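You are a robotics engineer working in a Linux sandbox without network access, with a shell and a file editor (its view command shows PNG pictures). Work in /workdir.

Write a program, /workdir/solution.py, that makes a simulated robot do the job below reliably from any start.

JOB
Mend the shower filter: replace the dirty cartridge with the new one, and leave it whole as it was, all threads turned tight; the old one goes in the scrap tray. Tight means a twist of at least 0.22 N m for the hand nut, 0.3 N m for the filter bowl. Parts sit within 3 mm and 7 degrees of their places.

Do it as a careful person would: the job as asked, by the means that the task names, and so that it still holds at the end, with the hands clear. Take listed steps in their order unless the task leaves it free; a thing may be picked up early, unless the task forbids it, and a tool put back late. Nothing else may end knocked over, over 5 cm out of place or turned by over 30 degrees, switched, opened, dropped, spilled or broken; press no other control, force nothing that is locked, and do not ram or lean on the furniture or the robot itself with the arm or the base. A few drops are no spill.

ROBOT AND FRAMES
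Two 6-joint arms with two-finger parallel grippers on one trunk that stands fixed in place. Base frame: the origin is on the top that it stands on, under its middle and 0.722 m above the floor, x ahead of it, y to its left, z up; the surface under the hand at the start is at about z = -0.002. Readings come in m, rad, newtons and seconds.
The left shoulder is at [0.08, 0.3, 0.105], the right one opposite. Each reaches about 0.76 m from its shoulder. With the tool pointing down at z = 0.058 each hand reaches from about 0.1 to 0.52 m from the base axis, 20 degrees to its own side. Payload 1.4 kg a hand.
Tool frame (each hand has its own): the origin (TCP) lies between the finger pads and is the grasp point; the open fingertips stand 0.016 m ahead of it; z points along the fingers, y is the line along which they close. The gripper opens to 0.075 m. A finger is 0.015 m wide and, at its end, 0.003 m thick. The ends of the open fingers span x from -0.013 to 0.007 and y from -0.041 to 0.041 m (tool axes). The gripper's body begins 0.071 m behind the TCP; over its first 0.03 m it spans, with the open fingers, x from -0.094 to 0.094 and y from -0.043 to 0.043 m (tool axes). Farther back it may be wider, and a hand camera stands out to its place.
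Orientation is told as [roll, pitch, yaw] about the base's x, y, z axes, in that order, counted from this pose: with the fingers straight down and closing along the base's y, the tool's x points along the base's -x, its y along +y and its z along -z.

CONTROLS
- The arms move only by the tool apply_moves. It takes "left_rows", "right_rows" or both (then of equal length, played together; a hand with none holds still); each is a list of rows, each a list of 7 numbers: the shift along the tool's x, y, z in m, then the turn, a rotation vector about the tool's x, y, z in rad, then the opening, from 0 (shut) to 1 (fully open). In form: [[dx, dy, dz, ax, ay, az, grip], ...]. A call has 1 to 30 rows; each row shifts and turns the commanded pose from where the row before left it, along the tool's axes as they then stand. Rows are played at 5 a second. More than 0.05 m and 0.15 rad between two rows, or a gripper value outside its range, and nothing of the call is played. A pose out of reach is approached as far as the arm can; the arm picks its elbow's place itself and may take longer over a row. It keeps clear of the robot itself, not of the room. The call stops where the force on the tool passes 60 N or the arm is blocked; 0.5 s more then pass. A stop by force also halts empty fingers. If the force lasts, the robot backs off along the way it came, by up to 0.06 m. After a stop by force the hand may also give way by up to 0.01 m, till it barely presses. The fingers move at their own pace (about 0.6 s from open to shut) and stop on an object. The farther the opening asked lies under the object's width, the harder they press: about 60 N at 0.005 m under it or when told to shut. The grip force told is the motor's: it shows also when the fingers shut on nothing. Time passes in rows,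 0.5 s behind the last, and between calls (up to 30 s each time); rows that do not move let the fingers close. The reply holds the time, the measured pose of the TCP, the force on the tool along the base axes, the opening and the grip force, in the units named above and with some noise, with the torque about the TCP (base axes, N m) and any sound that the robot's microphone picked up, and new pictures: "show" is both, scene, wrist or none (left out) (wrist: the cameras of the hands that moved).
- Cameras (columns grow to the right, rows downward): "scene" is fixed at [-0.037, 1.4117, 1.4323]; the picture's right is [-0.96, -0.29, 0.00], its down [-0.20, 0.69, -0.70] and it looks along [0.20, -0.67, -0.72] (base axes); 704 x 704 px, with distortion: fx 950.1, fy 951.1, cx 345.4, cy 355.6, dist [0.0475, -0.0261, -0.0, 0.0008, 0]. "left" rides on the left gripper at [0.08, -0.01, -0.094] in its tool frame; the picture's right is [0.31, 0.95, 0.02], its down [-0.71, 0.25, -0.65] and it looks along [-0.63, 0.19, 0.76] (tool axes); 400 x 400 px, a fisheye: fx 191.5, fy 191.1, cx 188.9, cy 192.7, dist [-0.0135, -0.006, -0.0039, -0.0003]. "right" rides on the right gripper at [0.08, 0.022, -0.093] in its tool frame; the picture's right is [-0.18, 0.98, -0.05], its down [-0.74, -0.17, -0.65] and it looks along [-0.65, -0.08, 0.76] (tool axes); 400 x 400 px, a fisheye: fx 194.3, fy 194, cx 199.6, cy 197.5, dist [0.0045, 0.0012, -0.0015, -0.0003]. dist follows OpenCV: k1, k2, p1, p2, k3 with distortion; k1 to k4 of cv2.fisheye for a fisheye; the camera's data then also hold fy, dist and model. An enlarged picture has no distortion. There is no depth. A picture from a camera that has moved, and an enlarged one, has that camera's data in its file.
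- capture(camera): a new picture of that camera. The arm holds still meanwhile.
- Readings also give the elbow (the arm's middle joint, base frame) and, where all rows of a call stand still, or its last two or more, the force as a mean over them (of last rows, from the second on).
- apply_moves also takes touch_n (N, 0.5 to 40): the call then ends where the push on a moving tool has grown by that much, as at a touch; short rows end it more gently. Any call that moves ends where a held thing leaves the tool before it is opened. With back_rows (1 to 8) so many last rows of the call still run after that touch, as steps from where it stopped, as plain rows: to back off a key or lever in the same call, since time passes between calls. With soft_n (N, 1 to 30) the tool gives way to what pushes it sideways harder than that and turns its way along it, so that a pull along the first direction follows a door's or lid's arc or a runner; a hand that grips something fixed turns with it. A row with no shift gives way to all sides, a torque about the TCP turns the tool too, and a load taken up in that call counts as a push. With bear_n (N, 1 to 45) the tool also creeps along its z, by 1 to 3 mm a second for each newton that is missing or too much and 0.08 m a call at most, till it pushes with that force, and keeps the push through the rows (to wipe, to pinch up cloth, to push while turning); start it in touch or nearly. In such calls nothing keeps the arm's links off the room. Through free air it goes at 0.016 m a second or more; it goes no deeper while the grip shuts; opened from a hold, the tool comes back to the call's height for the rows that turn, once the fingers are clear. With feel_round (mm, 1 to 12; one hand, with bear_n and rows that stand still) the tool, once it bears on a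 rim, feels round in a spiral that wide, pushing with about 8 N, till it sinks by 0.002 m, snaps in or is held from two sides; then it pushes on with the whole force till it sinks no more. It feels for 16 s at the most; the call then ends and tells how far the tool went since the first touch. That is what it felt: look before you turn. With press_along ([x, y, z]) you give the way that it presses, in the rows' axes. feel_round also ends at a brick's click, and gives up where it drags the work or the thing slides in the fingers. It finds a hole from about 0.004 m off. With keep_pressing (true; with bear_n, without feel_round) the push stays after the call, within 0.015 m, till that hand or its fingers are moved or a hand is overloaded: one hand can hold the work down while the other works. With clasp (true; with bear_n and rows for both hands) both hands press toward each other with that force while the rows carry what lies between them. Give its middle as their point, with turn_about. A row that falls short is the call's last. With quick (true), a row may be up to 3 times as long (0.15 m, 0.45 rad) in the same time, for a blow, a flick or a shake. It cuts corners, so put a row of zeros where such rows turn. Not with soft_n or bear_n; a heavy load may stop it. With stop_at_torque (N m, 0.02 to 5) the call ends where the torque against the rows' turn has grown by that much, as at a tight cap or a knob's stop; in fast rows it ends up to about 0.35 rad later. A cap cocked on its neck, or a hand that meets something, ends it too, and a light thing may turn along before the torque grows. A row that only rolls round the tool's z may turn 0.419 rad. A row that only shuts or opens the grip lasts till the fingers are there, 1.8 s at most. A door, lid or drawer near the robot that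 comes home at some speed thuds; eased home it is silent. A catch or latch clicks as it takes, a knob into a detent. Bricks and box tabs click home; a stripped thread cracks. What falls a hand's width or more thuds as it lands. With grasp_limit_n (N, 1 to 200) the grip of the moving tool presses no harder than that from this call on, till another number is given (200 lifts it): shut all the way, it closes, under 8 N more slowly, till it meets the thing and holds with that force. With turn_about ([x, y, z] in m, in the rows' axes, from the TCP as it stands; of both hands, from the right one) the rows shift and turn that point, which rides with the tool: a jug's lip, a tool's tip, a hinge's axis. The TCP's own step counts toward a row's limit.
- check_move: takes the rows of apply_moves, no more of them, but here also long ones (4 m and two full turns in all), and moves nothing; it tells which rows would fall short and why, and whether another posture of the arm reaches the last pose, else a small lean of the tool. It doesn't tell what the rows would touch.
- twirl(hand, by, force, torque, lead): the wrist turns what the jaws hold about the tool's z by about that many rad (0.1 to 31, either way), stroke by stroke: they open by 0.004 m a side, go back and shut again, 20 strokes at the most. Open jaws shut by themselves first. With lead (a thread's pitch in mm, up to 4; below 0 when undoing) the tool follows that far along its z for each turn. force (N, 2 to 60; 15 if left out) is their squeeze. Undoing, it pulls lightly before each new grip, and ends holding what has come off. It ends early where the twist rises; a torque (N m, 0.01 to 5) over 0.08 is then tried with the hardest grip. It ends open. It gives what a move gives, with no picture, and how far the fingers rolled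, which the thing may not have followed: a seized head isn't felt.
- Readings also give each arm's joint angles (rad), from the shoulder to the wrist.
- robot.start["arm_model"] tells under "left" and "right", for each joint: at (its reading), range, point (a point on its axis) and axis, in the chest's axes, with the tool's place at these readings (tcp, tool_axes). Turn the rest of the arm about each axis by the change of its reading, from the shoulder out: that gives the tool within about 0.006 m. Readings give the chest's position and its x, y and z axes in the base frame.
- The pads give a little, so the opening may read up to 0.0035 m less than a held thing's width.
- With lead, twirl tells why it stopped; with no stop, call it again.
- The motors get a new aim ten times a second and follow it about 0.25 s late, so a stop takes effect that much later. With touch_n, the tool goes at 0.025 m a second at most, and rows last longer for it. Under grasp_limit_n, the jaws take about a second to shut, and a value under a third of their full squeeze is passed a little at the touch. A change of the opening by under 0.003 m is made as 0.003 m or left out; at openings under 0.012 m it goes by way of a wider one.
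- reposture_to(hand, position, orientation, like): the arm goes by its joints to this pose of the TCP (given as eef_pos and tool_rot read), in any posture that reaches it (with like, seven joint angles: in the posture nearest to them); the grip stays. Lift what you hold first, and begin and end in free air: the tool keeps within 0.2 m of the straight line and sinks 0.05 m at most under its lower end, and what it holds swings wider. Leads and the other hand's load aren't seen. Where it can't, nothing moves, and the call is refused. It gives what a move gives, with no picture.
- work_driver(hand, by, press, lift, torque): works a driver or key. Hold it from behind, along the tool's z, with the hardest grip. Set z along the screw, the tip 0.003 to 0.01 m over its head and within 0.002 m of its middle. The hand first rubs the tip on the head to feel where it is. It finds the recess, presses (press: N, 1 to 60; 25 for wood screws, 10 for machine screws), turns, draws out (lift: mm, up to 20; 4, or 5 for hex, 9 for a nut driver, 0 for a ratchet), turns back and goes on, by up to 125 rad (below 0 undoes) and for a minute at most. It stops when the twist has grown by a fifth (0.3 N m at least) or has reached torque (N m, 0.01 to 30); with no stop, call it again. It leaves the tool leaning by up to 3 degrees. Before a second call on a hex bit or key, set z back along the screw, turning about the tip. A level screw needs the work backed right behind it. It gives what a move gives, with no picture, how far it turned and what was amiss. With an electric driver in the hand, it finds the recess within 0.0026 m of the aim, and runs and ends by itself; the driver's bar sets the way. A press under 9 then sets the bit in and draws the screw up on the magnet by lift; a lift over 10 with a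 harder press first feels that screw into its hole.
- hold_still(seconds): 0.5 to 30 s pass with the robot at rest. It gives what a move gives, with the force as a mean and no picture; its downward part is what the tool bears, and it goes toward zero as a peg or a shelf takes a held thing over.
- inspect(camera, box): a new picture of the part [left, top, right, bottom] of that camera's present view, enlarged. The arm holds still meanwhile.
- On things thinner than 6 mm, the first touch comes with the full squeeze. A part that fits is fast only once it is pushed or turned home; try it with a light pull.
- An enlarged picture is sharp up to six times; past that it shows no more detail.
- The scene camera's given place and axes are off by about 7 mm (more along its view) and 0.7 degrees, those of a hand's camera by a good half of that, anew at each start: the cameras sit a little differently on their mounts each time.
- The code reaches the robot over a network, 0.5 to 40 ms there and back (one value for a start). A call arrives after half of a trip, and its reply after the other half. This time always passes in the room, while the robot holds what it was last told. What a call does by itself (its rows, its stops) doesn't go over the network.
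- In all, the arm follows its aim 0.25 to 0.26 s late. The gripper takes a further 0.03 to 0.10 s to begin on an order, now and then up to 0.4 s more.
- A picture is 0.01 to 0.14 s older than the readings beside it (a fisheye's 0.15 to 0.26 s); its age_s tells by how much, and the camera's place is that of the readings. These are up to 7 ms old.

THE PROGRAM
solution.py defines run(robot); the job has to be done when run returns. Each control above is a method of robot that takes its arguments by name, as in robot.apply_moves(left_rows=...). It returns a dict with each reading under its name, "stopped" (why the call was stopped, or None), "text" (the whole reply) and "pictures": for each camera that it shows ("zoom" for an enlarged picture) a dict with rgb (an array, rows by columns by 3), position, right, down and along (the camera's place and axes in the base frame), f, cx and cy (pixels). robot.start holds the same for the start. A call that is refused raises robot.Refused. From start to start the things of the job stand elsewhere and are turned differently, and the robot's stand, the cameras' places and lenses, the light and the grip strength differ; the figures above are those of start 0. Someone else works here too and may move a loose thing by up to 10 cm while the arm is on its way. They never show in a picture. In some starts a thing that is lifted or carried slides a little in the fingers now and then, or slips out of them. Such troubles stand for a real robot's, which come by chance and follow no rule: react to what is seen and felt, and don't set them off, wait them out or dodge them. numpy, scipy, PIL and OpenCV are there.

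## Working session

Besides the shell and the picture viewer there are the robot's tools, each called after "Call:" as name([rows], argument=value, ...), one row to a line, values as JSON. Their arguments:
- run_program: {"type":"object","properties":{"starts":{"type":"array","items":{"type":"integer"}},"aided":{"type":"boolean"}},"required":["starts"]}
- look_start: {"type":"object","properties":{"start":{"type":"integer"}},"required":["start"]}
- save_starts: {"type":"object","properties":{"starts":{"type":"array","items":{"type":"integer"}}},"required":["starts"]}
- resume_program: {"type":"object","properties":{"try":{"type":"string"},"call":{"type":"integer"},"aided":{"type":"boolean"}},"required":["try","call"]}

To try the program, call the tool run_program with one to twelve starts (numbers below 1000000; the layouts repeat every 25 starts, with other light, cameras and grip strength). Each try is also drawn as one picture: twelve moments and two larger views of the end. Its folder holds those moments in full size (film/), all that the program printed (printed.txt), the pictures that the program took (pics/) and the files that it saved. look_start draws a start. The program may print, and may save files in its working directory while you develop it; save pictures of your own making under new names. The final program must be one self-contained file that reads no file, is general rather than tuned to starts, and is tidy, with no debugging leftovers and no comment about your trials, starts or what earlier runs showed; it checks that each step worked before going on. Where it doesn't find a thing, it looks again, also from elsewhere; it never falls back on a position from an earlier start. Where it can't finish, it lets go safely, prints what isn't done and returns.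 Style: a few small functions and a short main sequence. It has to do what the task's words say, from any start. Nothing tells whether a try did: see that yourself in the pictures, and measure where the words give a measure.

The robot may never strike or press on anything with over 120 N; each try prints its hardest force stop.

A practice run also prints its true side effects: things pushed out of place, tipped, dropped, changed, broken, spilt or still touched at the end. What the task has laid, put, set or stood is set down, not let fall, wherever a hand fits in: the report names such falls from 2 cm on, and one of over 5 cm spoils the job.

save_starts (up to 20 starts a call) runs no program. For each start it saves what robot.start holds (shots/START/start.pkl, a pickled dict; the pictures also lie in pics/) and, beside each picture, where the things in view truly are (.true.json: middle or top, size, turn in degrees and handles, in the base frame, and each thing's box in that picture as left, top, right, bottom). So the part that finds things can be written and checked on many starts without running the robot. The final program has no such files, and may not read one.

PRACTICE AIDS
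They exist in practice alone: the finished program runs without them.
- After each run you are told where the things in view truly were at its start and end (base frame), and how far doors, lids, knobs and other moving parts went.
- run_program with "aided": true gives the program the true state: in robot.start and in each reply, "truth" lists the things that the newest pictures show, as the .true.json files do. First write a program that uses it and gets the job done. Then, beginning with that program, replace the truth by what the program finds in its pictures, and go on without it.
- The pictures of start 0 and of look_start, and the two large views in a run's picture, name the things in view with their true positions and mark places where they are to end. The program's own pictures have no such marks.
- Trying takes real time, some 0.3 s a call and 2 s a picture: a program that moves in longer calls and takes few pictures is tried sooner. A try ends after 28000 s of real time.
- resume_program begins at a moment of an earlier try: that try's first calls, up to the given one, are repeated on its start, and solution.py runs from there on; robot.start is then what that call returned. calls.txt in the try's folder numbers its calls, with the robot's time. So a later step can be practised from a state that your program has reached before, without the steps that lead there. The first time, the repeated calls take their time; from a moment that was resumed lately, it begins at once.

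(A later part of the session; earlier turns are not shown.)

Call:
run_program(starts=[100,101,102,103,104,105,107,108,109,110,111], aided=true)

```text
start 100: the program ran to its end; ended at 70 s after 57 calls; force stops 0; side effects: none; picture: runs/015_start100/film.png
truly, at the start (base frame, m): new cartridge middle [0.193, -0.244, 0.017], turned -16.0 degrees; spacer disc middle [0.321, 0.225, 0.08], turned -99.0 degrees; carbon block middle [0.321, 0.225, 0.099], turned -99.0 degrees; filter bowl middle [0.322, 0.225, 0.098], turned 88.0 degrees; dirty cartridge middle [0.321, 0.225, 0.058], turned -99.0 degrees; scrap tray top [0.333, 0.016, 0.013], turned 38.0 degrees; filter head middle [0.322, 0.225, 0.066], turned -101.0 degrees; folded yellow t-shirt middle [0.521, -0.239, 0.034], turned 81.0 degrees; blue dish middle [0.43, -0.41, 0.006], turned 72.0 degrees; folded red t-shirt middle [0.512, -0.23, 0.013], turned 78.0 degrees; linen tray middle [0.515, -0.235, 0.004], turned 79.0 degrees; cedar block middle [0.527, 0.19, 0.009], turned 69.0 degrees; service board middle [0.308, 0.153, 0.007], turned -101.0 degrees; filter leaflet middle [0.617, 0.476, 0.13], turned -105.0 degrees; scrap tray middle [0.333, 0.016, 0.019], turned 38.0 degrees; teal t-shirt middle [0.542, 0.022, 0.03], its own corners (two of the hem, then the upper outer ends) [[0.62, 0.017, -0.001], [0.558, 0.011, -0.001], [0.536, 0.115, -0.001], [0.593, -0.059, -0.001]], the middle of its top edge [0.471, 0.072, 0.004], 20% lying open
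truly, at the end (base frame, m): spacer disc middle [0.321, 0.225, 0.08], turned -99.0 degrees; carbon block middle [0.321, 0.225, 0.099], turned -99.0 degrees; filter bowl middle [0.322, 0.225, 0.098], turned 88.0 degrees; dirty cartridge middle [0.321, 0.225, 0.058], turned -99.0 degrees; scrap tray top [0.333, 0.016, 0.013], turned 38.0 degrees; filter head middle [0.322, 0.225, 0.066], turned -101.0 degrees; blue dish middle [0.43, -0.41, 0.006], turned 72.0 degrees; service board middle [0.308, 0.153, 0.007], turned -101.0 degrees; folded yellow t-shirt middle [0.521, -0.239, 0.034], turned 81.0 degrees; folded red t-shirt middle [0.512, -0.23, 0.013], turned 78.0 degrees; linen tray middle [0.515, -0.235, 0.004], turned 79.0 degrees; filter leaflet middle [0.617, 0.476, 0.13], turned -105.0 degrees; cedar block middle [0.527, 0.19, 0.009], turned 69.0 degrees

start 101: the simulator could not run this start; take another

start 102: the program ran to its end; ended at 70 s after 57 calls; force stops 0; side effects: none; picture: runs/015_start102/film.png
truly, at the start (base frame, m): new cartridge middle [0.319, -0.156, 0.023], turned -20.0 degrees; spacer disc middle [0.262, 0.34, 0.085], turned -82.0 degrees; carbon block middle [0.262, 0.34, 0.105], turned -82.0 degrees; filter bowl middle [0.262, 0.341, 0.104], turned 176.0 degrees; dirty cartridge middle [0.262, 0.34, 0.062], turned -82.0 degrees; scrap tray top [0.333, 0.206, 0.014], turned -178.0 degrees; filter head middle [0.262, 0.341, 0.07], turned -82.0 degrees; service board middle [0.273, 0.262, 0.007], turned -82.0 degrees; scrap tray middle [0.333, 0.206, 0.021], turned -178.0 degrees; cedar block middle [0.51, 0.38, 0.009], turned 71.0 degrees; blue dish middle [0.608, -0.23, 0.007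], turned 93.0 degrees; teal t-shirt middle [0.536, 0.203, 0.03], its own corners (two of the hem, then the upper outer ends) [[0.612, 0.223, 0.0], [0.555, 0.198, 0.0], [0.501, 0.29, -0.001], [0.61, 0.142, -0.001]], the middle of its top edge [0.453, 0.227, 0.004], 20% lying open; folded yellow t-shirt middle [0.599, -0.051, 0.035], turned 99.0 degrees; folded red t-shirt middle [0.587, -0.045, 0.014], turned 97.0 degrees; linen tray middle [0.592, -0.049, 0.005], turned 98.0 degrees; filter leaflet middle [0.467, 0.655, 0.131], turned -82.0 degrees
truly, at the end (base frame, m): new cartridge middle [0.319, -0.156, 0.023], turned -20.0 degrees; spacer disc middle [0.262, 0.34, 0.085], turned -82.0 degrees; carbon block middle [0.262, 0.34, 0.105], turned -82.0 degrees; filter bowl middle [0.262, 0.341, 0.104], turned 176.0 degrees; dirty cartridge middle [0.262, 0.34, 0.062], turned -82.0 degrees; scrap tray top [0.333, 0.206, 0.014], turned -178.0 degrees; filter head middle [0.262, 0.341, 0.07], turned -82.0 degrees; service board middle [0.273, 0.262, 0.007], turned -82.0 degrees; scrap tray middle [0.333, 0.206, 0.021], turned -178.0 degrees; cedar block middle [0.51, 0.38, 0.009], turned 71.0 degrees; filter leaflet middle [0.467, 0.655, 0.131], turned -82.0 degrees; teal t-shirt middle [0.536, 0.203, 0.03], its own corners (two of the hem, then the upper outer ends) [[0.612, 0.223, 0.0], [0.555, 0.198, 0.0], [0.501, 0.29, -0.001], [0.61, 0.142, -0.001]], the middle of its top edge [0.453, 0.227, 0.004], 20% lying open

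start 103: the program ran to its end; ended at 71 s after 57 calls; force stops 0; side effects: none; picture: runs/015_start103/film.png
truly, at the start (base frame, m): new cartridge middle [0.341, -0.523, 0.021], turned -95.0 degrees; spacer disc middle [0.277, -0.136, 0.078], turned -81.0 degrees; carbon block middle [0.277, -0.136, 0.099], turned -81.0 degrees; filter bowl middle [0.277, -0.136, 0.096], turned -81.0 degrees; dirty cartridge middle [0.277, -0.136, 0.055], turned -81.0 degrees; scrap tray top [0.354, -0.35, 0.006], turned -64.0 degrees; scrap tray middle [0.354, -0.35, 0.013], turned -64.0 degrees; service board middle [0.29, -0.214, 0.0], turned -81.0 degrees; teal t-shirt middle [0.554, -0.268, 0.023], its own corners (two of the hem, then the upper outer ends) [[0.629, -0.246, -0.008], [0.573, -0.273, -0.008], [0.517, -0.182, -0.008], [0.629, -0.327, -0.008]], the middle of its top edge [0.47, -0.245, -0.003], 20% lying open; filter leaflet middle [0.483, 0.182, 0.123], turned -82.0 degrees; filter head middle [0.277, -0.136, 0.063], turned -81.0 degrees; cedar block middle [0.575, -0.072, 0.001], turned 142.0 degrees; folded red t-shirt middle [0.607, -0.511, 0.014], turned 99.0 degrees; folded yellow t-shirt middle [0.633, -0.516, 0.041], turned 101.0 degrees; linen tray middle [0.615, -0.519, -0.003], turned 99.0 degrees
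truly, at the end (base frame, m): new cartridge middle [0.341, -0.523, 0.021], turned -95.0 degrees; spacer disc middle [0.277, -0.136, 0.078], turned -81.0 degrees; carbon block middle [0.277, -0.136, 0.099], turned -81.0 degrees; filter bowl middle [0.277, -0.136, 0.096], turned -81.0 degrees; dirty cartridge middle [0.277, -0.136, 0.055], turned -81.0 degrees; scrap tray top [0.354, -0.35, 0.006], turned -64.0 degrees; scrap tray middle [0.354, -0.35, 0.013], turned -64.0 degrees; service board middle [0.29, -0.214, 0.0], turned -81.0 degrees; filter head middle [0.277, -0.136, 0.063], turned -81.0 degrees; filter leaflet middle [0.483, 0.182, 0.123], turned -82.0 degrees; teal t-shirt middle [0.554, -0.268, 0.023], its own corners (two of the hem, then the upper outer ends) [[0.629, -0.246, -0.008], [0.573, -0.273, -0.008], [0.517, -0.182, -0.008], [0.629, -0.327, -0.008]], the middle of its top edge [0.47, -0.245, -0.003], 20% lying open; folded red t-shirt middle [0.607, -0.511, 0.014], turned 99.0 degrees

start 104: the program ran to its end; ended at 71 s after 57 calls; force stops 0; side effects: none; picture: runs/015_start104/film.png
truly, at the start (base frame, m): new cartridge middle [0.18, -0.208, 0.017], turned 121.0 degrees; spacer disc middle [0.338, 0.244, 0.075], turned -101.0 degrees; carbon block middle [0.338, 0.244, 0.094], turned -101.0 degrees; filter bowl middle [0.337, 0.244, 0.092], turned -101.0 degrees; dirty cartridge middle [0.338, 0.244, 0.053], turned -101.0 degrees; scrap tray top [0.374, 0.106, 0.007], turned -99.0 degrees; filter head middle [0.337, 0.244, 0.061], turned -101.0 degrees; folded yellow t-shirt middle [0.526, -0.233, 0.029], turned 80.0 degrees; blue dish middle [0.459, -0.412, 0.002], turned 78.0 degrees; folded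 red t-shirt middle [0.517, -0.224, 0.007], turned 77.0 degrees; linen tray middle [0.52, -0.228, -0.001], turned 79.0 degrees; service board middle [0.321, 0.17, 0.001], turned -101.0 degrees; scrap tray middle [0.374, 0.106, 0.014], turned -99.0 degrees; cedar block middle [0.588, 0.202, 0.003], turned 113.0 degrees; filter leaflet middle [0.622, 0.483, 0.125], turned -101.0 degrees; teal t-shirt middle [0.55, 0.028, 0.025], its own corners (two of the hem, then the upper outer ends) [[0.628, 0.022, -0.006], [0.566, 0.017, -0.006], [0.545, 0.122, -0.006], [0.6, -0.054, -0.006]], the middle of its top edge [0.479, 0.078, -0.001], 20% lying open
truly, at the end (base frame, m): new cartridge middle [0.18, -0.208, 0.017], turned 121.0 degrees; spacer disc middle [0.338, 0.244, 0.075], turned -101.0 degrees; carbon block middle [0.338, 0.244, 0.094], turned -101.0 degrees; filter bowl middle [0.337, 0.244, 0.092], turned -101.0 degrees; dirty cartridge middle [0.338, 0.244, 0.053], turned -101.0 degrees; scrap tray top [0.374, 0.106, 0.007], turned -99.0 degrees; filter head middle [0.337, 0.244, 0.061], turned -101.0 degrees; blue dish middle [0.459, -0.412, 0.002], turned 78.0 degrees; service board middle [0.321, 0.17, 0.001], turned -101.0 degrees; folded yellow t-shirt middle [0.526, -0.233, 0.029], turned 80.0 degrees; folded red t-shirt middle [0.517, -0.224, 0.007], turned 77.0 degrees; scrap tray middle [0.374, 0.106, 0.014], turned -99.0 degrees; linen tray middle [0.52, -0.228, -0.001], turned 79.0 degrees; filter leaflet middle [0.622, 0.483, 0.125], turned -101.0 degrees

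start 105: the program ran to its end; ended at 72 s after 57 calls; force stops 0; side effects: none; picture: runs/015_start105/film.png
truly, at the start (base frame, m): new cartridge middle [0.142, -0.114, 0.019], turned 77.0 degrees; spacer disc middle [0.36, 0.169, 0.085], turned -101.0 degrees; carbon block middle [0.36, 0.169, 0.105], turned -101.0 degrees; hand nut middle [0.36, 0.169, 0.128], turned 52.0 degrees; filter bowl middle [0.36, 0.169, 0.105], turned -105.0 degrees; dirty cartridge middle [0.36, 0.169, 0.062], turned -101.0 degrees; scrap tray top [0.4, -0.001, 0.015], turned -98.0 degrees; filter head middle [0.36, 0.169, 0.07], turned -101.0 degrees; folded yellow t-shirt middle [0.551, -0.31, 0.035], turned 80.0 degrees; folded red t-shirt middle [0.542, -0.301, 0.014], turned 77.0 degrees; linen tray middle [0.545, -0.306, 0.005], turned 79.0 degrees; cedar block middle [0.544, 0.158, 0.022], turned 82.0 degrees; blue dish middle [0.482, -0.471, 0.008], turned 79.0 degrees; service board middle [0.345, 0.093, 0.008], turned -101.0 degrees; filter leaflet middle [0.666, 0.398, 0.131], turned -102.0 degrees; scrap tray middle [0.4, -0.001, 0.022], turned -98.0 degrees
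truly, at the end (base frame, m): new cartridge middle [0.142, -0.114, 0.019], turned 77.0 degrees; spacer disc middle [0.36, 0.169, 0.085], turned -101.0 degrees; carbon block middle [0.36, 0.169, 0.105], turned -101.0 degrees; filter bowl middle [0.36, 0.169, 0.105], turned -105.0 degrees; dirty cartridge middle [0.36, 0.169, 0.062], turned -101.0 degrees; scrap tray top [0.4, -0.001, 0.015], turned -98.0 degrees; blue dish middle [0.482, -0.471, 0.008], turned 79.0 degrees; filter head middle [0.36, 0.169, 0.07], turned -101.0 degrees; folded yellow t-shirt middle [0.551, -0.31, 0.035], turned 80.0 degrees; folded red t-shirt middle [0.542, -0.301, 0.014], turned 77.0 degrees; linen tray middle [0.545, -0.306, 0.005], turned 79.0 degrees; service board middle [0.345, 0.093, 0.008], turned -101.0 degrees

start 107: the program ran to its end; ended at 71 s after 57 calls; force stops 0; side effects: none; picture: runs/015_start107/film.png
truly, at the start (base frame, m): new cartridge middle [0.208, -0.228, 0.024], turned -79.0 degrees; spacer disc middle [0.333, 0.208, 0.078], turned -104.0 degrees; carbon block middle [0.333, 0.208, 0.097], turned -104.0 degrees; filter bowl middle [0.333, 0.208, 0.096], turned 167.0 degrees; dirty cartridge middle [0.333, 0.208, 0.056], turned -104.0 degrees; scrap tray top [0.33, 0.073, 0.01], turned 75.0 degrees; folded yellow t-shirt middle [0.505, -0.276, 0.036], turned 78.0 degrees; filter head middle [0.333, 0.208, 0.063], turned -104.0 degrees; folded red t-shirt middle [0.495, -0.266, 0.013], turned 75.0 degrees; linen tray middle [0.498, -0.271, 0.0], turned 76.0 degrees; blue dish middle [0.407, -0.427, 0.004], turned 77.0 degrees; service board middle [0.316, 0.135, 0.003], turned -104.0 degrees; scrap tray middle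 [0.33, 0.073, 0.017], turned 75.0 degrees; cedar block middle [0.562, 0.135, 0.005], turned 131.0 degrees; filter leaflet middle [0.625, 0.433, 0.127], turned -105.0 degrees; teal t-shirt middle [0.538, -0.016, 0.027], its own corners (two of the hem, then the upper outer ends) [[0.616, -0.025, -0.004], [0.554, -0.028, -0.004], [0.537, 0.078, -0.004], [0.585, -0.099, -0.004]], the middle of its top edge [0.47, 0.037, 0.001], 20% lying open
truly, at the end (base frame, m): new cartridge middle [0.208, -0.228, 0.024], turned -79.0 degrees; spacer disc middle [0.333, 0.208, 0.078], turned -104.0 degrees; carbon block middle [0.333, 0.208, 0.097], turned -104.0 degrees; filter bowl middle [0.333, 0.208, 0.096], turned 167.0 degrees; dirty cartridge middle [0.333, 0.208, 0.056], turned -104.0 degrees; scrap tray top [0.33, 0.073, 0.01], turned 75.0 degrees; filter head middle [0.333, 0.208, 0.063], turned -104.0 degrees; blue dish middle [0.407, -0.427, 0.004], turned 77.0 degrees; service board middle [0.316, 0.135, 0.003], turned -104.0 degrees; folded yellow t-shirt middle [0.505, -0.276, 0.036], turned 78.0 degrees; folded red t-shirt middle [0.495, -0.266, 0.013], turned 75.0 degrees; linen tray middle [0.498, -0.271, 0.0], turned 76.0 degrees; scrap tray middle [0.33, 0.073, 0.017], turned 75.0 degrees; filter leaflet middle [0.625, 0.433, 0.127], turned -105.0 degrees

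start 108: the program ran to its end; ended at 71 s after 57 calls; force stops 0; side effects: none; picture: runs/015_start108/film.png
truly, at the start (base frame, m): new cartridge middle [0.243, -0.299, 0.02], turned -102.0 degrees; spacer disc middle [0.346, 0.126, 0.074], turned -104.0 degrees; carbon block middle [0.346, 0.126, 0.093], turned -104.0 degrees; hand nut middle [0.346, 0.126, 0.114], turned -104.0 degrees; filter bowl middle [0.346, 0.126, 0.092], turned 97.0 degrees; dirty cartridge middle [0.346, 0.126, 0.052], turned -104.0 degrees; scrap tray top [0.411, -0.014, 0.006], turned 174.0 degrees; folded yellow t-shirt middle [0.516, -0.359, 0.026], turned 78.0 degrees; folded red t-shirt middle [0.507, -0.349, 0.005], turned 75.0 degrees; linen tray middle [0.51, -0.355, -0.004], turned 76.0 degrees; filter head middle [0.346, 0.126, 0.06], turned -104.0 degrees; filter leaflet middle [0.654, 0.346, 0.123], turned -104.0 degrees; blue dish middle [0.414, -0.524, -0.001], turned 72.0 degrees; teal t-shirt middle [0.551, -0.1, 0.023], its own corners (two of the hem, then the upper outer ends) [[0.628, -0.109, -0.008], [0.566, -0.112, -0.008], [0.55, -0.006, -0.008], [0.597, -0.183, -0.008]], the middle of its top edge [0.482, -0.046, -0.003], 20% lying open; service board middle [0.328, 0.052, 0.0], turned -104.0 degrees; scrap tray middle [0.411, -0.014, 0.013], turned 174.0 degrees
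truly, at the end (base frame, m): new cartridge middle [0.243, -0.299, 0.02], turned -102.0 degrees; spacer disc middle [0.346, 0.126, 0.074], turned -104.0 degrees; carbon block middle [0.346, 0.126, 0.093], turned -104.0 degrees; hand nut middle [0.346, 0.126, 0.114], turned -104.0 degrees; filter bowl middle [0.346, 0.126, 0.092], turned 97.0 degrees; dirty cartridge middle [0.346, 0.126, 0.052], turned -104.0 degrees; scrap tray top [0.411, -0.014, 0.006], turned 174.0 degrees; blue dish middle [0.414, -0.524, -0.001], turned 72.0 degrees; folded yellow t-shirt middle [0.516, -0.359, 0.026], turned 78.0 degrees; folded red t-shirt middle [0.507, -0.349, 0.005], turned 75.0 degrees; linen tray middle [0.51, -0.355, -0.004], turned 76.0 degrees; filter head middle [0.346, 0.126, 0.06], turned -104.0 degrees; service board middle [0.328, 0.052, 0.0], turned -104.0 degrees; filter leaflet middle [0.654, 0.346, 0.123], turned -104.0 degrees

start 109: the program ran to its end; ended at 72 s after 57 calls; force stops 0; side effects: none; picture: runs/015_start109/film.png
truly, at the start (base frame, m): new cartridge middle [0.227, -0.202, 0.024], turned -71.0 degrees; spacer disc middle [0.35, 0.233, 0.084], turned -82.0 degrees; carbon block middle [0.348, 0.231, 0.104], turned -79.0 degrees; filter bowl middle [0.349, 0.232, 0.102], turned 83.0 degrees; dirty cartridge middle [0.353, 0.234, 0.062], turned -77.0 degrees; scrap tray top [0.367, 0.062, 0.01], turned -4.0 degrees; filter head middle [0.353, 0.234, 0.07], turned -66.0 degrees; blue dish middle [0.437, -0.388, 0.004], turned 88.0 degrees; folded yellow t-shirt middle [0.539, -0.231, 0.031], turned 83.0 degrees; cedar block middle [0.515, 0.235, 0.006], turned 102.0 degrees; folded red t-shirt middle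 [0.529, -0.222, 0.01], turned 81.0 degrees; linen tray middle [0.532, -0.227, 0.001], turned 82.0 degrees; service board middle [0.308, 0.147, 0.004], turned -98.0 degrees; scrap tray middle [0.367, 0.062, 0.017], turned -4.0 degrees; filter leaflet middle [0.613, 0.482, 0.128], turned -96.0 degrees; teal t-shirt middle [0.548, 0.03, 0.027], its own corners (two of the hem, then the upper outer ends) [[0.626, 0.029, -0.003], [0.564, 0.02, -0.004], [0.537, 0.124, -0.004], [0.602, -0.048, -0.004]], the middle of its top edge [0.474, 0.077, 0.001], 20% lying open
truly, at the end (base frame, m): new cartridge middle [0.227, -0.202, 0.024], turned -71.0 degrees; spacer disc middle [0.35, 0.233, 0.084], turned -82.0 degrees; carbon block middle [0.348, 0.231, 0.104], turned -79.0 degrees; filter bowl middle [0.349, 0.232, 0.102], turned 83.0 degrees; dirty cartridge middle [0.353, 0.234, 0.062], turned -77.0 degrees; scrap tray top [0.367, 0.062, 0.01], turned -4.0 degrees; filter head middle [0.353, 0.234, 0.07], turned -66.0 degrees; blue dish middle [0.437, -0.388, 0.004], turned 88.0 degrees; service board middle [0.308, 0.147, 0.004], turned -98.0 degrees; folded yellow t-shirt middle [0.539, -0.231, 0.031], turned 83.0 degrees; folded red t-shirt middle [0.529, -0.222, 0.01], turned 81.0 degrees; cedar block middle [0.515, 0.235, 0.006], turned 102.0 degrees; linen tray middle [0.532, -0.227, 0.001], turned 82.0 degrees; filter leaflet middle [0.613, 0.482, 0.128], turned -96.0 degrees; scrap tray middle [0.367, 0.062, 0.017], turned -4.0 degrees

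start 110: the program ran to its end; ended at 72 s after 57 calls; force stops 0; side effects: none; picture: runs/015_start110/film.png
truly, at the start (base frame, m): new cartridge middle [0.385, -0.506, 0.026], turned -147.0 degrees; spacer disc middle [0.282, -0.11, 0.08], turned -76.0 degrees; carbon block middle [0.282, -0.11, 0.1], turned -76.0 degrees; filter bowl middle [0.282, -0.11, 0.098], turned -76.0 degrees; dirty cartridge middle [0.282, -0.11, 0.058], turned -76.0 degrees; scrap tray top [0.363, -0.35, 0.012], turned 79.0 degrees; scrap tray middle [0.363, -0.35, 0.02], turned 79.0 degrees; filter leaflet middle [0.458, 0.229, 0.129], turned -74.0 degrees; service board middle [0.3, -0.184, 0.006], turned -76.0 degrees; teal t-shirt middle [0.568, -0.215, 0.029], its own corners (two of the hem, then the upper outer ends) [[0.641, -0.187, -0.002], [0.587, -0.218, -0.002], [0.524, -0.132, -0.002], [0.648, -0.267, -0.002]], the middle of its top edge [0.482, -0.199, 0.003], 20% lying open; filter head middle [0.282, -0.11, 0.066], turned -76.0 degrees; cedar block middle [0.475, -0.068, 0.008], turned 96.0 degrees; folded yellow t-shirt middle [0.634, -0.474, 0.048], turned 116.0 degrees; folded red t-shirt middle [0.649, -0.462, 0.023], turned 109.0 degrees; linen tray middle [0.65, -0.459, 0.003], turned 104.0 degrees
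truly, at the end (base frame, m): new cartridge middle [0.385, -0.506, 0.026], turned -147.0 degrees; spacer disc middle [0.282, -0.11, 0.08], turned -76.0 degrees; carbon block middle [0.282, -0.11, 0.1], turned -76.0 degrees; filter bowl middle [0.282, -0.11, 0.098], turned -76.0 degrees; dirty cartridge middle [0.282, -0.11, 0.058], turned -76.0 degrees; scrap tray top [0.363, -0.35, 0.012], turned 79.0 degrees; scrap tray middle [0.363, -0.35, 0.02], turned 79.0 degrees; service board middle [0.3, -0.184, 0.006], turned -76.0 degrees; filter leaflet middle [0.458, 0.229, 0.129], turned -74.0 degrees; filter head middle [0.282, -0.11, 0.066], turned -76.0 degrees; teal t-shirt middle [0.568, -0.215, 0.029], its own corners (two of the hem, then the upper outer ends) [[0.641, -0.187, -0.002], [0.587, -0.218, -0.002], [0.524, -0.132, -0.002], [0.648, -0.267, -0.002]], the middle of its top edge [0.482, -0.199, 0.003], 20% lying open

start 111: the program ran to its end; ended at 72 s after 57 calls; force stops 0; side effects: none; picture: runs/015_start111/film.png
truly, at the start (base frame, m): new cartridge middle [0.228, -0.238, 0.021], turned 179.0 degrees; spacer disc middle [0.271, 0.126, 0.076], turned -83.0 degrees; carbon block middle [0.271, 0.126, 0.095], turned -83.0 degrees; hand nut middle [0.271, 0.126, 0.116], turned 16.0 degrees; filter bowl middle [0.271, 0.126, 0.093], turned -32.0 degrees; dirty cartridge middle [0.271, 0.126, 0.054], turned -83.0 degrees; scrap tray top [0.369, -0.171, 0.008], turned -169.0 degrees; filter leaflet middle [0.477, 0.445, 0.125], turned -82.0 degrees; scrap tray middle [0.369, -0.171, 0.015], turned -169.0 degrees; cedar block middle [0.53, 0.167, 0.003], turned 97.0 degrees; folded yellow t-shirt middle [0.606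, -0.25, 0.031], turned 104.0 degrees; folded red t-shirt middle [0.593, -0.263, 0.01], turned 97.0 degrees; filter head middle [0.271, 0.126, 0.061], turned -83.0 degrees; linen tray middle [0.597, -0.263, -0.002], turned 97.0 degrees; blue dish middle [0.538, -0.462, 0.002], turned 97.0 degrees; service board middle [0.281, 0.051, 0.001], turned -83.0 degrees
truly, at the end (base frame, m): new cartridge middle [0.228, -0.238, 0.021], turned 179.0 degrees; spacer disc middle [0.271, 0.126, 0.076], turned -83.0 degrees; carbon block middle [0.271, 0.126, 0.095], turned -83.0 degrees; filter bowl middle [0.271, 0.126, 0.093], turned -32.0 degrees; dirty cartridge middle [0.271, 0.126, 0.054], turned -83.0 degrees; scrap tray top [0.369, -0.171, 0.008], turned -169.0 degrees; filter leaflet middle [0.477, 0.445, 0.125], turned -82.0 degrees; filter head middle [0.271, 0.126, 0.061], turned -83.0 degrees; scrap tray middle [0.369, -0.171, 0.015], turned -169.0 degrees; blue dish middle [0.538, -0.462, 0.002], turned 97.0 degrees; service board middle [0.281, 0.051, 0.001], turned -83.0 degrees; cedar block middle [0.53, 0.167, 0.003], turned 97.0 degrees
```

```bash
cd /workdir; for d in runs/*_start1??; do echo $d $(cut -c1-30 $d/out.txt | tr '\n' '|'); done
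```

```text
runs/015_start100 right 0.28142920320618764 2767|left 0.2545504942830941 4627 [|real time 83 cpu 6|
runs/015_start102 right 0.3212164263863224 3922 |left 0.24914424767215232 5439 |real time 81 cpu 6|
runs/015_start103 right 0.27352986491169934 3767|left 0.2432589959661093 4670 [|real time 85 cpu 6|
runs/015_start104 right 0.2851034741625713 4359 |left 0.2782457504273011 5005 [|real time 90 cpu 6|
runs/015_start105 right 0.34626333869050896 4064|left 0.24581859779757112 4764 |real time 87 cpu 6|
runs/015_start107 right 0.29235936059895334 3280|left 0.25426676887776295 3855 |real time 91 cpu 6|
runs/015_start108 right 0.2875025894498775 2814 |left 0.21561946170880308 4582 |real time 85 cpu 5|
runs/015_start109 right 0.2790046211124683 4187 |left 0.2697693771057725 4040 [|real time 89 cpu 6|
runs/015_start110 right 0.2176069319959757 3780 |left 0.26880521338762725 4578 |real time 85 cpu 6|
runs/015_start111 right 0.31893137534058563 4424|left 0.2668460686415365 3846 [|real time 91 cpu 6|
```

```bash
cd /workdir; ls; ls dev dev/src; cat dev/src/a_base.py dev/src/b_view.py
```

```text
dev
pics
runs
shots
solution.py
start0
dev:
__pycache__
ba0.py
bl.py
build.py
core.py
devtail.py
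e1.py
e2.py
e3.py
e4.py
e5.py
e6.py
e7.py
e8.py
fit0.py
fit1.py
fr0.py
h1.py
lib0.py
m1.png
m2.png
m3.png
m4.png
mont.py
off.py
px.py
src
st.py
t1.py
t2.py
t3.py
t4.py
tcal.py

dev/src:
a_base.py
b_view.py
c_arm.py
e_fit.py
f_calib.py
"""Replace the dirty cartridge of the shower filter.

The arms first calibrate themselves from their hand cameras. The parts are then found by
fitting their outlines to pictures, taken off the rod, and put back round the new cartridge.
Lengths are in metres, angles in radians, and poses are 4 x 4 matrices in the base frame.
"""
import contextlib
import itertools
from dataclasses import dataclass

import cv2
import numpy as np
from numpy.linalg import inv, norm
from scipy.spatial.transform import Rotation

UP = np.array([0.0, 0.0, 1.0])
FINGERS_DOWN = np.diag([-1.0, 1.0, -1.0])


class Failed(Exception):
    """A step could not be done."""


# ---------------------------------------------------------------- geometry

def turn(vector):
    return cv2.Rodrigues(np.asarray(vector, float))[0]


def frame(position=(0, 0, 0), axes=np.eye(3)):
    pose = np.eye(4)
    pose[:3, :3], pose[:3, 3] = axes, position
    return pose


def moved(pose, shift=(0, 0, 0), spin=(0, 0, 0)):
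    """The pose shifted, and turned about its own origin, along the base axes."""
    return frame(pose[:3, 3] + shift, turn(spin) @ pose[:3, :3])


def gap(start, end):
    """The shift and spin, as six numbers, that take one pose to another."""
    spin = cv2.Rodrigues(end[:3, :3] @ start[:3, :3].T)[0].ravel()
    return np.r_[end[:3, 3] - start[:3, 3], spin]


def apply(pose, points):
    return np.asarray(points) @ pose[:3, :3].T + pose[:3, 3]


def unit(vectors):
    return vectors / (norm(vectors, axis=-1, keepdims=True) + 1e-12)


def squared_up(columns):
    return Rotation.from_matrix(np.transpose(columns)).as_matrix()


def bearing(vector):
    return np.arctan2(vector[1], vector[0])


def heading(angle):
    return np.array([np.cos(angle), np.sin(angle), 0.0])


# ---------------------------------------------------------------- cameras

class View:
    """A picture with the lens and pose of the camera that took it."""

    def __init__(self, picture):
        self.rgb = picture["rgb"]
        self.focal = np.array([picture["f"], picture.get("fy", picture["f"])])
        self.centre = np.array([picture["cx"], picture["cy"]]) - 0.5
        self.fisheye = picture.get("model") == "fisheye"
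        self.bulge = np.r_[1.0, picture.get("dist", [])[:4 if self.fisheye else 2]][::-1]
        axes = squared_up([picture[name] for name in ("right", "down", "along")])
        self.pose = frame(picture["position"], axes)
        self.shades = cv2.GaussianBlur(self.rgb / np.float32(255), (0, 0), 0.6)
        self.slopes = np.gradient(self.shades, axis=(1, 0))
        self.tool = self.opening = None

    def pixels(self, points):
        local = apply(inv(self.pose), points)
        off_axis = norm(local[..., :2], axis=-1, keepdims=True) + 1e-12
        angle = np.minimum(np.arctan2(off_axis, local[..., 2:]), 1.5)
        radius = angle if self.fisheye else np.tan(np.minimum(angle, 1.1))
        radius = radius * np.polyval(self.bulge, radius ** 2)
        return self.centre + self.focal * local[..., :2] * radius / off_axis

    def rays(self, pixels):
        """Unit directions in the camera's own axes."""
        flat = (np.asarray(pixels) - self.centre) / self.focal
        radius = seen = norm(flat, axis=-1, keepdims=True)
        for _ in range(6):
            radius = seen / np.polyval(self.bulge, radius ** 2)
        angle = radius if self.fisheye else np.arctan(radius)
        return np.concatenate([unit(flat) * np.sin(angle), np.cos(angle)], axis=-1)

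    def shows(self, pixels):
        side = len(self.rgb)
        inside = (np.abs(pixels - (side - 1) / 2) < side / 2 - 2).all(axis=-1)
        return inside & (norm(pixels - self.centre, axis=-1) < side / 2) if self.fisheye else inside

    def hides(self, points):
        """Which of the points lie behind the hand's own fingers."""
        if self.tool is None:
            return np.zeros(len(points), bool)
        eye, points = apply(inv(self.tool), self.pose[:3, 3]), apply(inv(self.tool), points)
        depth = np.minimum(np.arange(0.07, 0.16, 0.004)[:, None], norm(points - eye, axis=1))
        x, y, z = (eye + unit(points - eye) * depth[..., None]).T
        back, beside = 0.018 - z, np.abs(y) - self.opening / 2
        inside = (back > 0) & (x < 0.009) & (x > -0.008 - 0.7 * back)
        return (inside & (beside > -0.002) & (beside < 0.007 + 0.45 * back)).any(axis=1)

    def box(self, point, reach):
        """The square of the picture that shows all within reach of a point."""
        side = len(self.rgb)
        half = np.clip(self.focal[0] * reach / norm(point - self.pose[:3, 3]), side / 14, side / 3.5)
        middle = np.clip(self.pixels(point), half, side - half)
        return [int(edge) for edge in (*(middle - half), *(middle + half))]
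```

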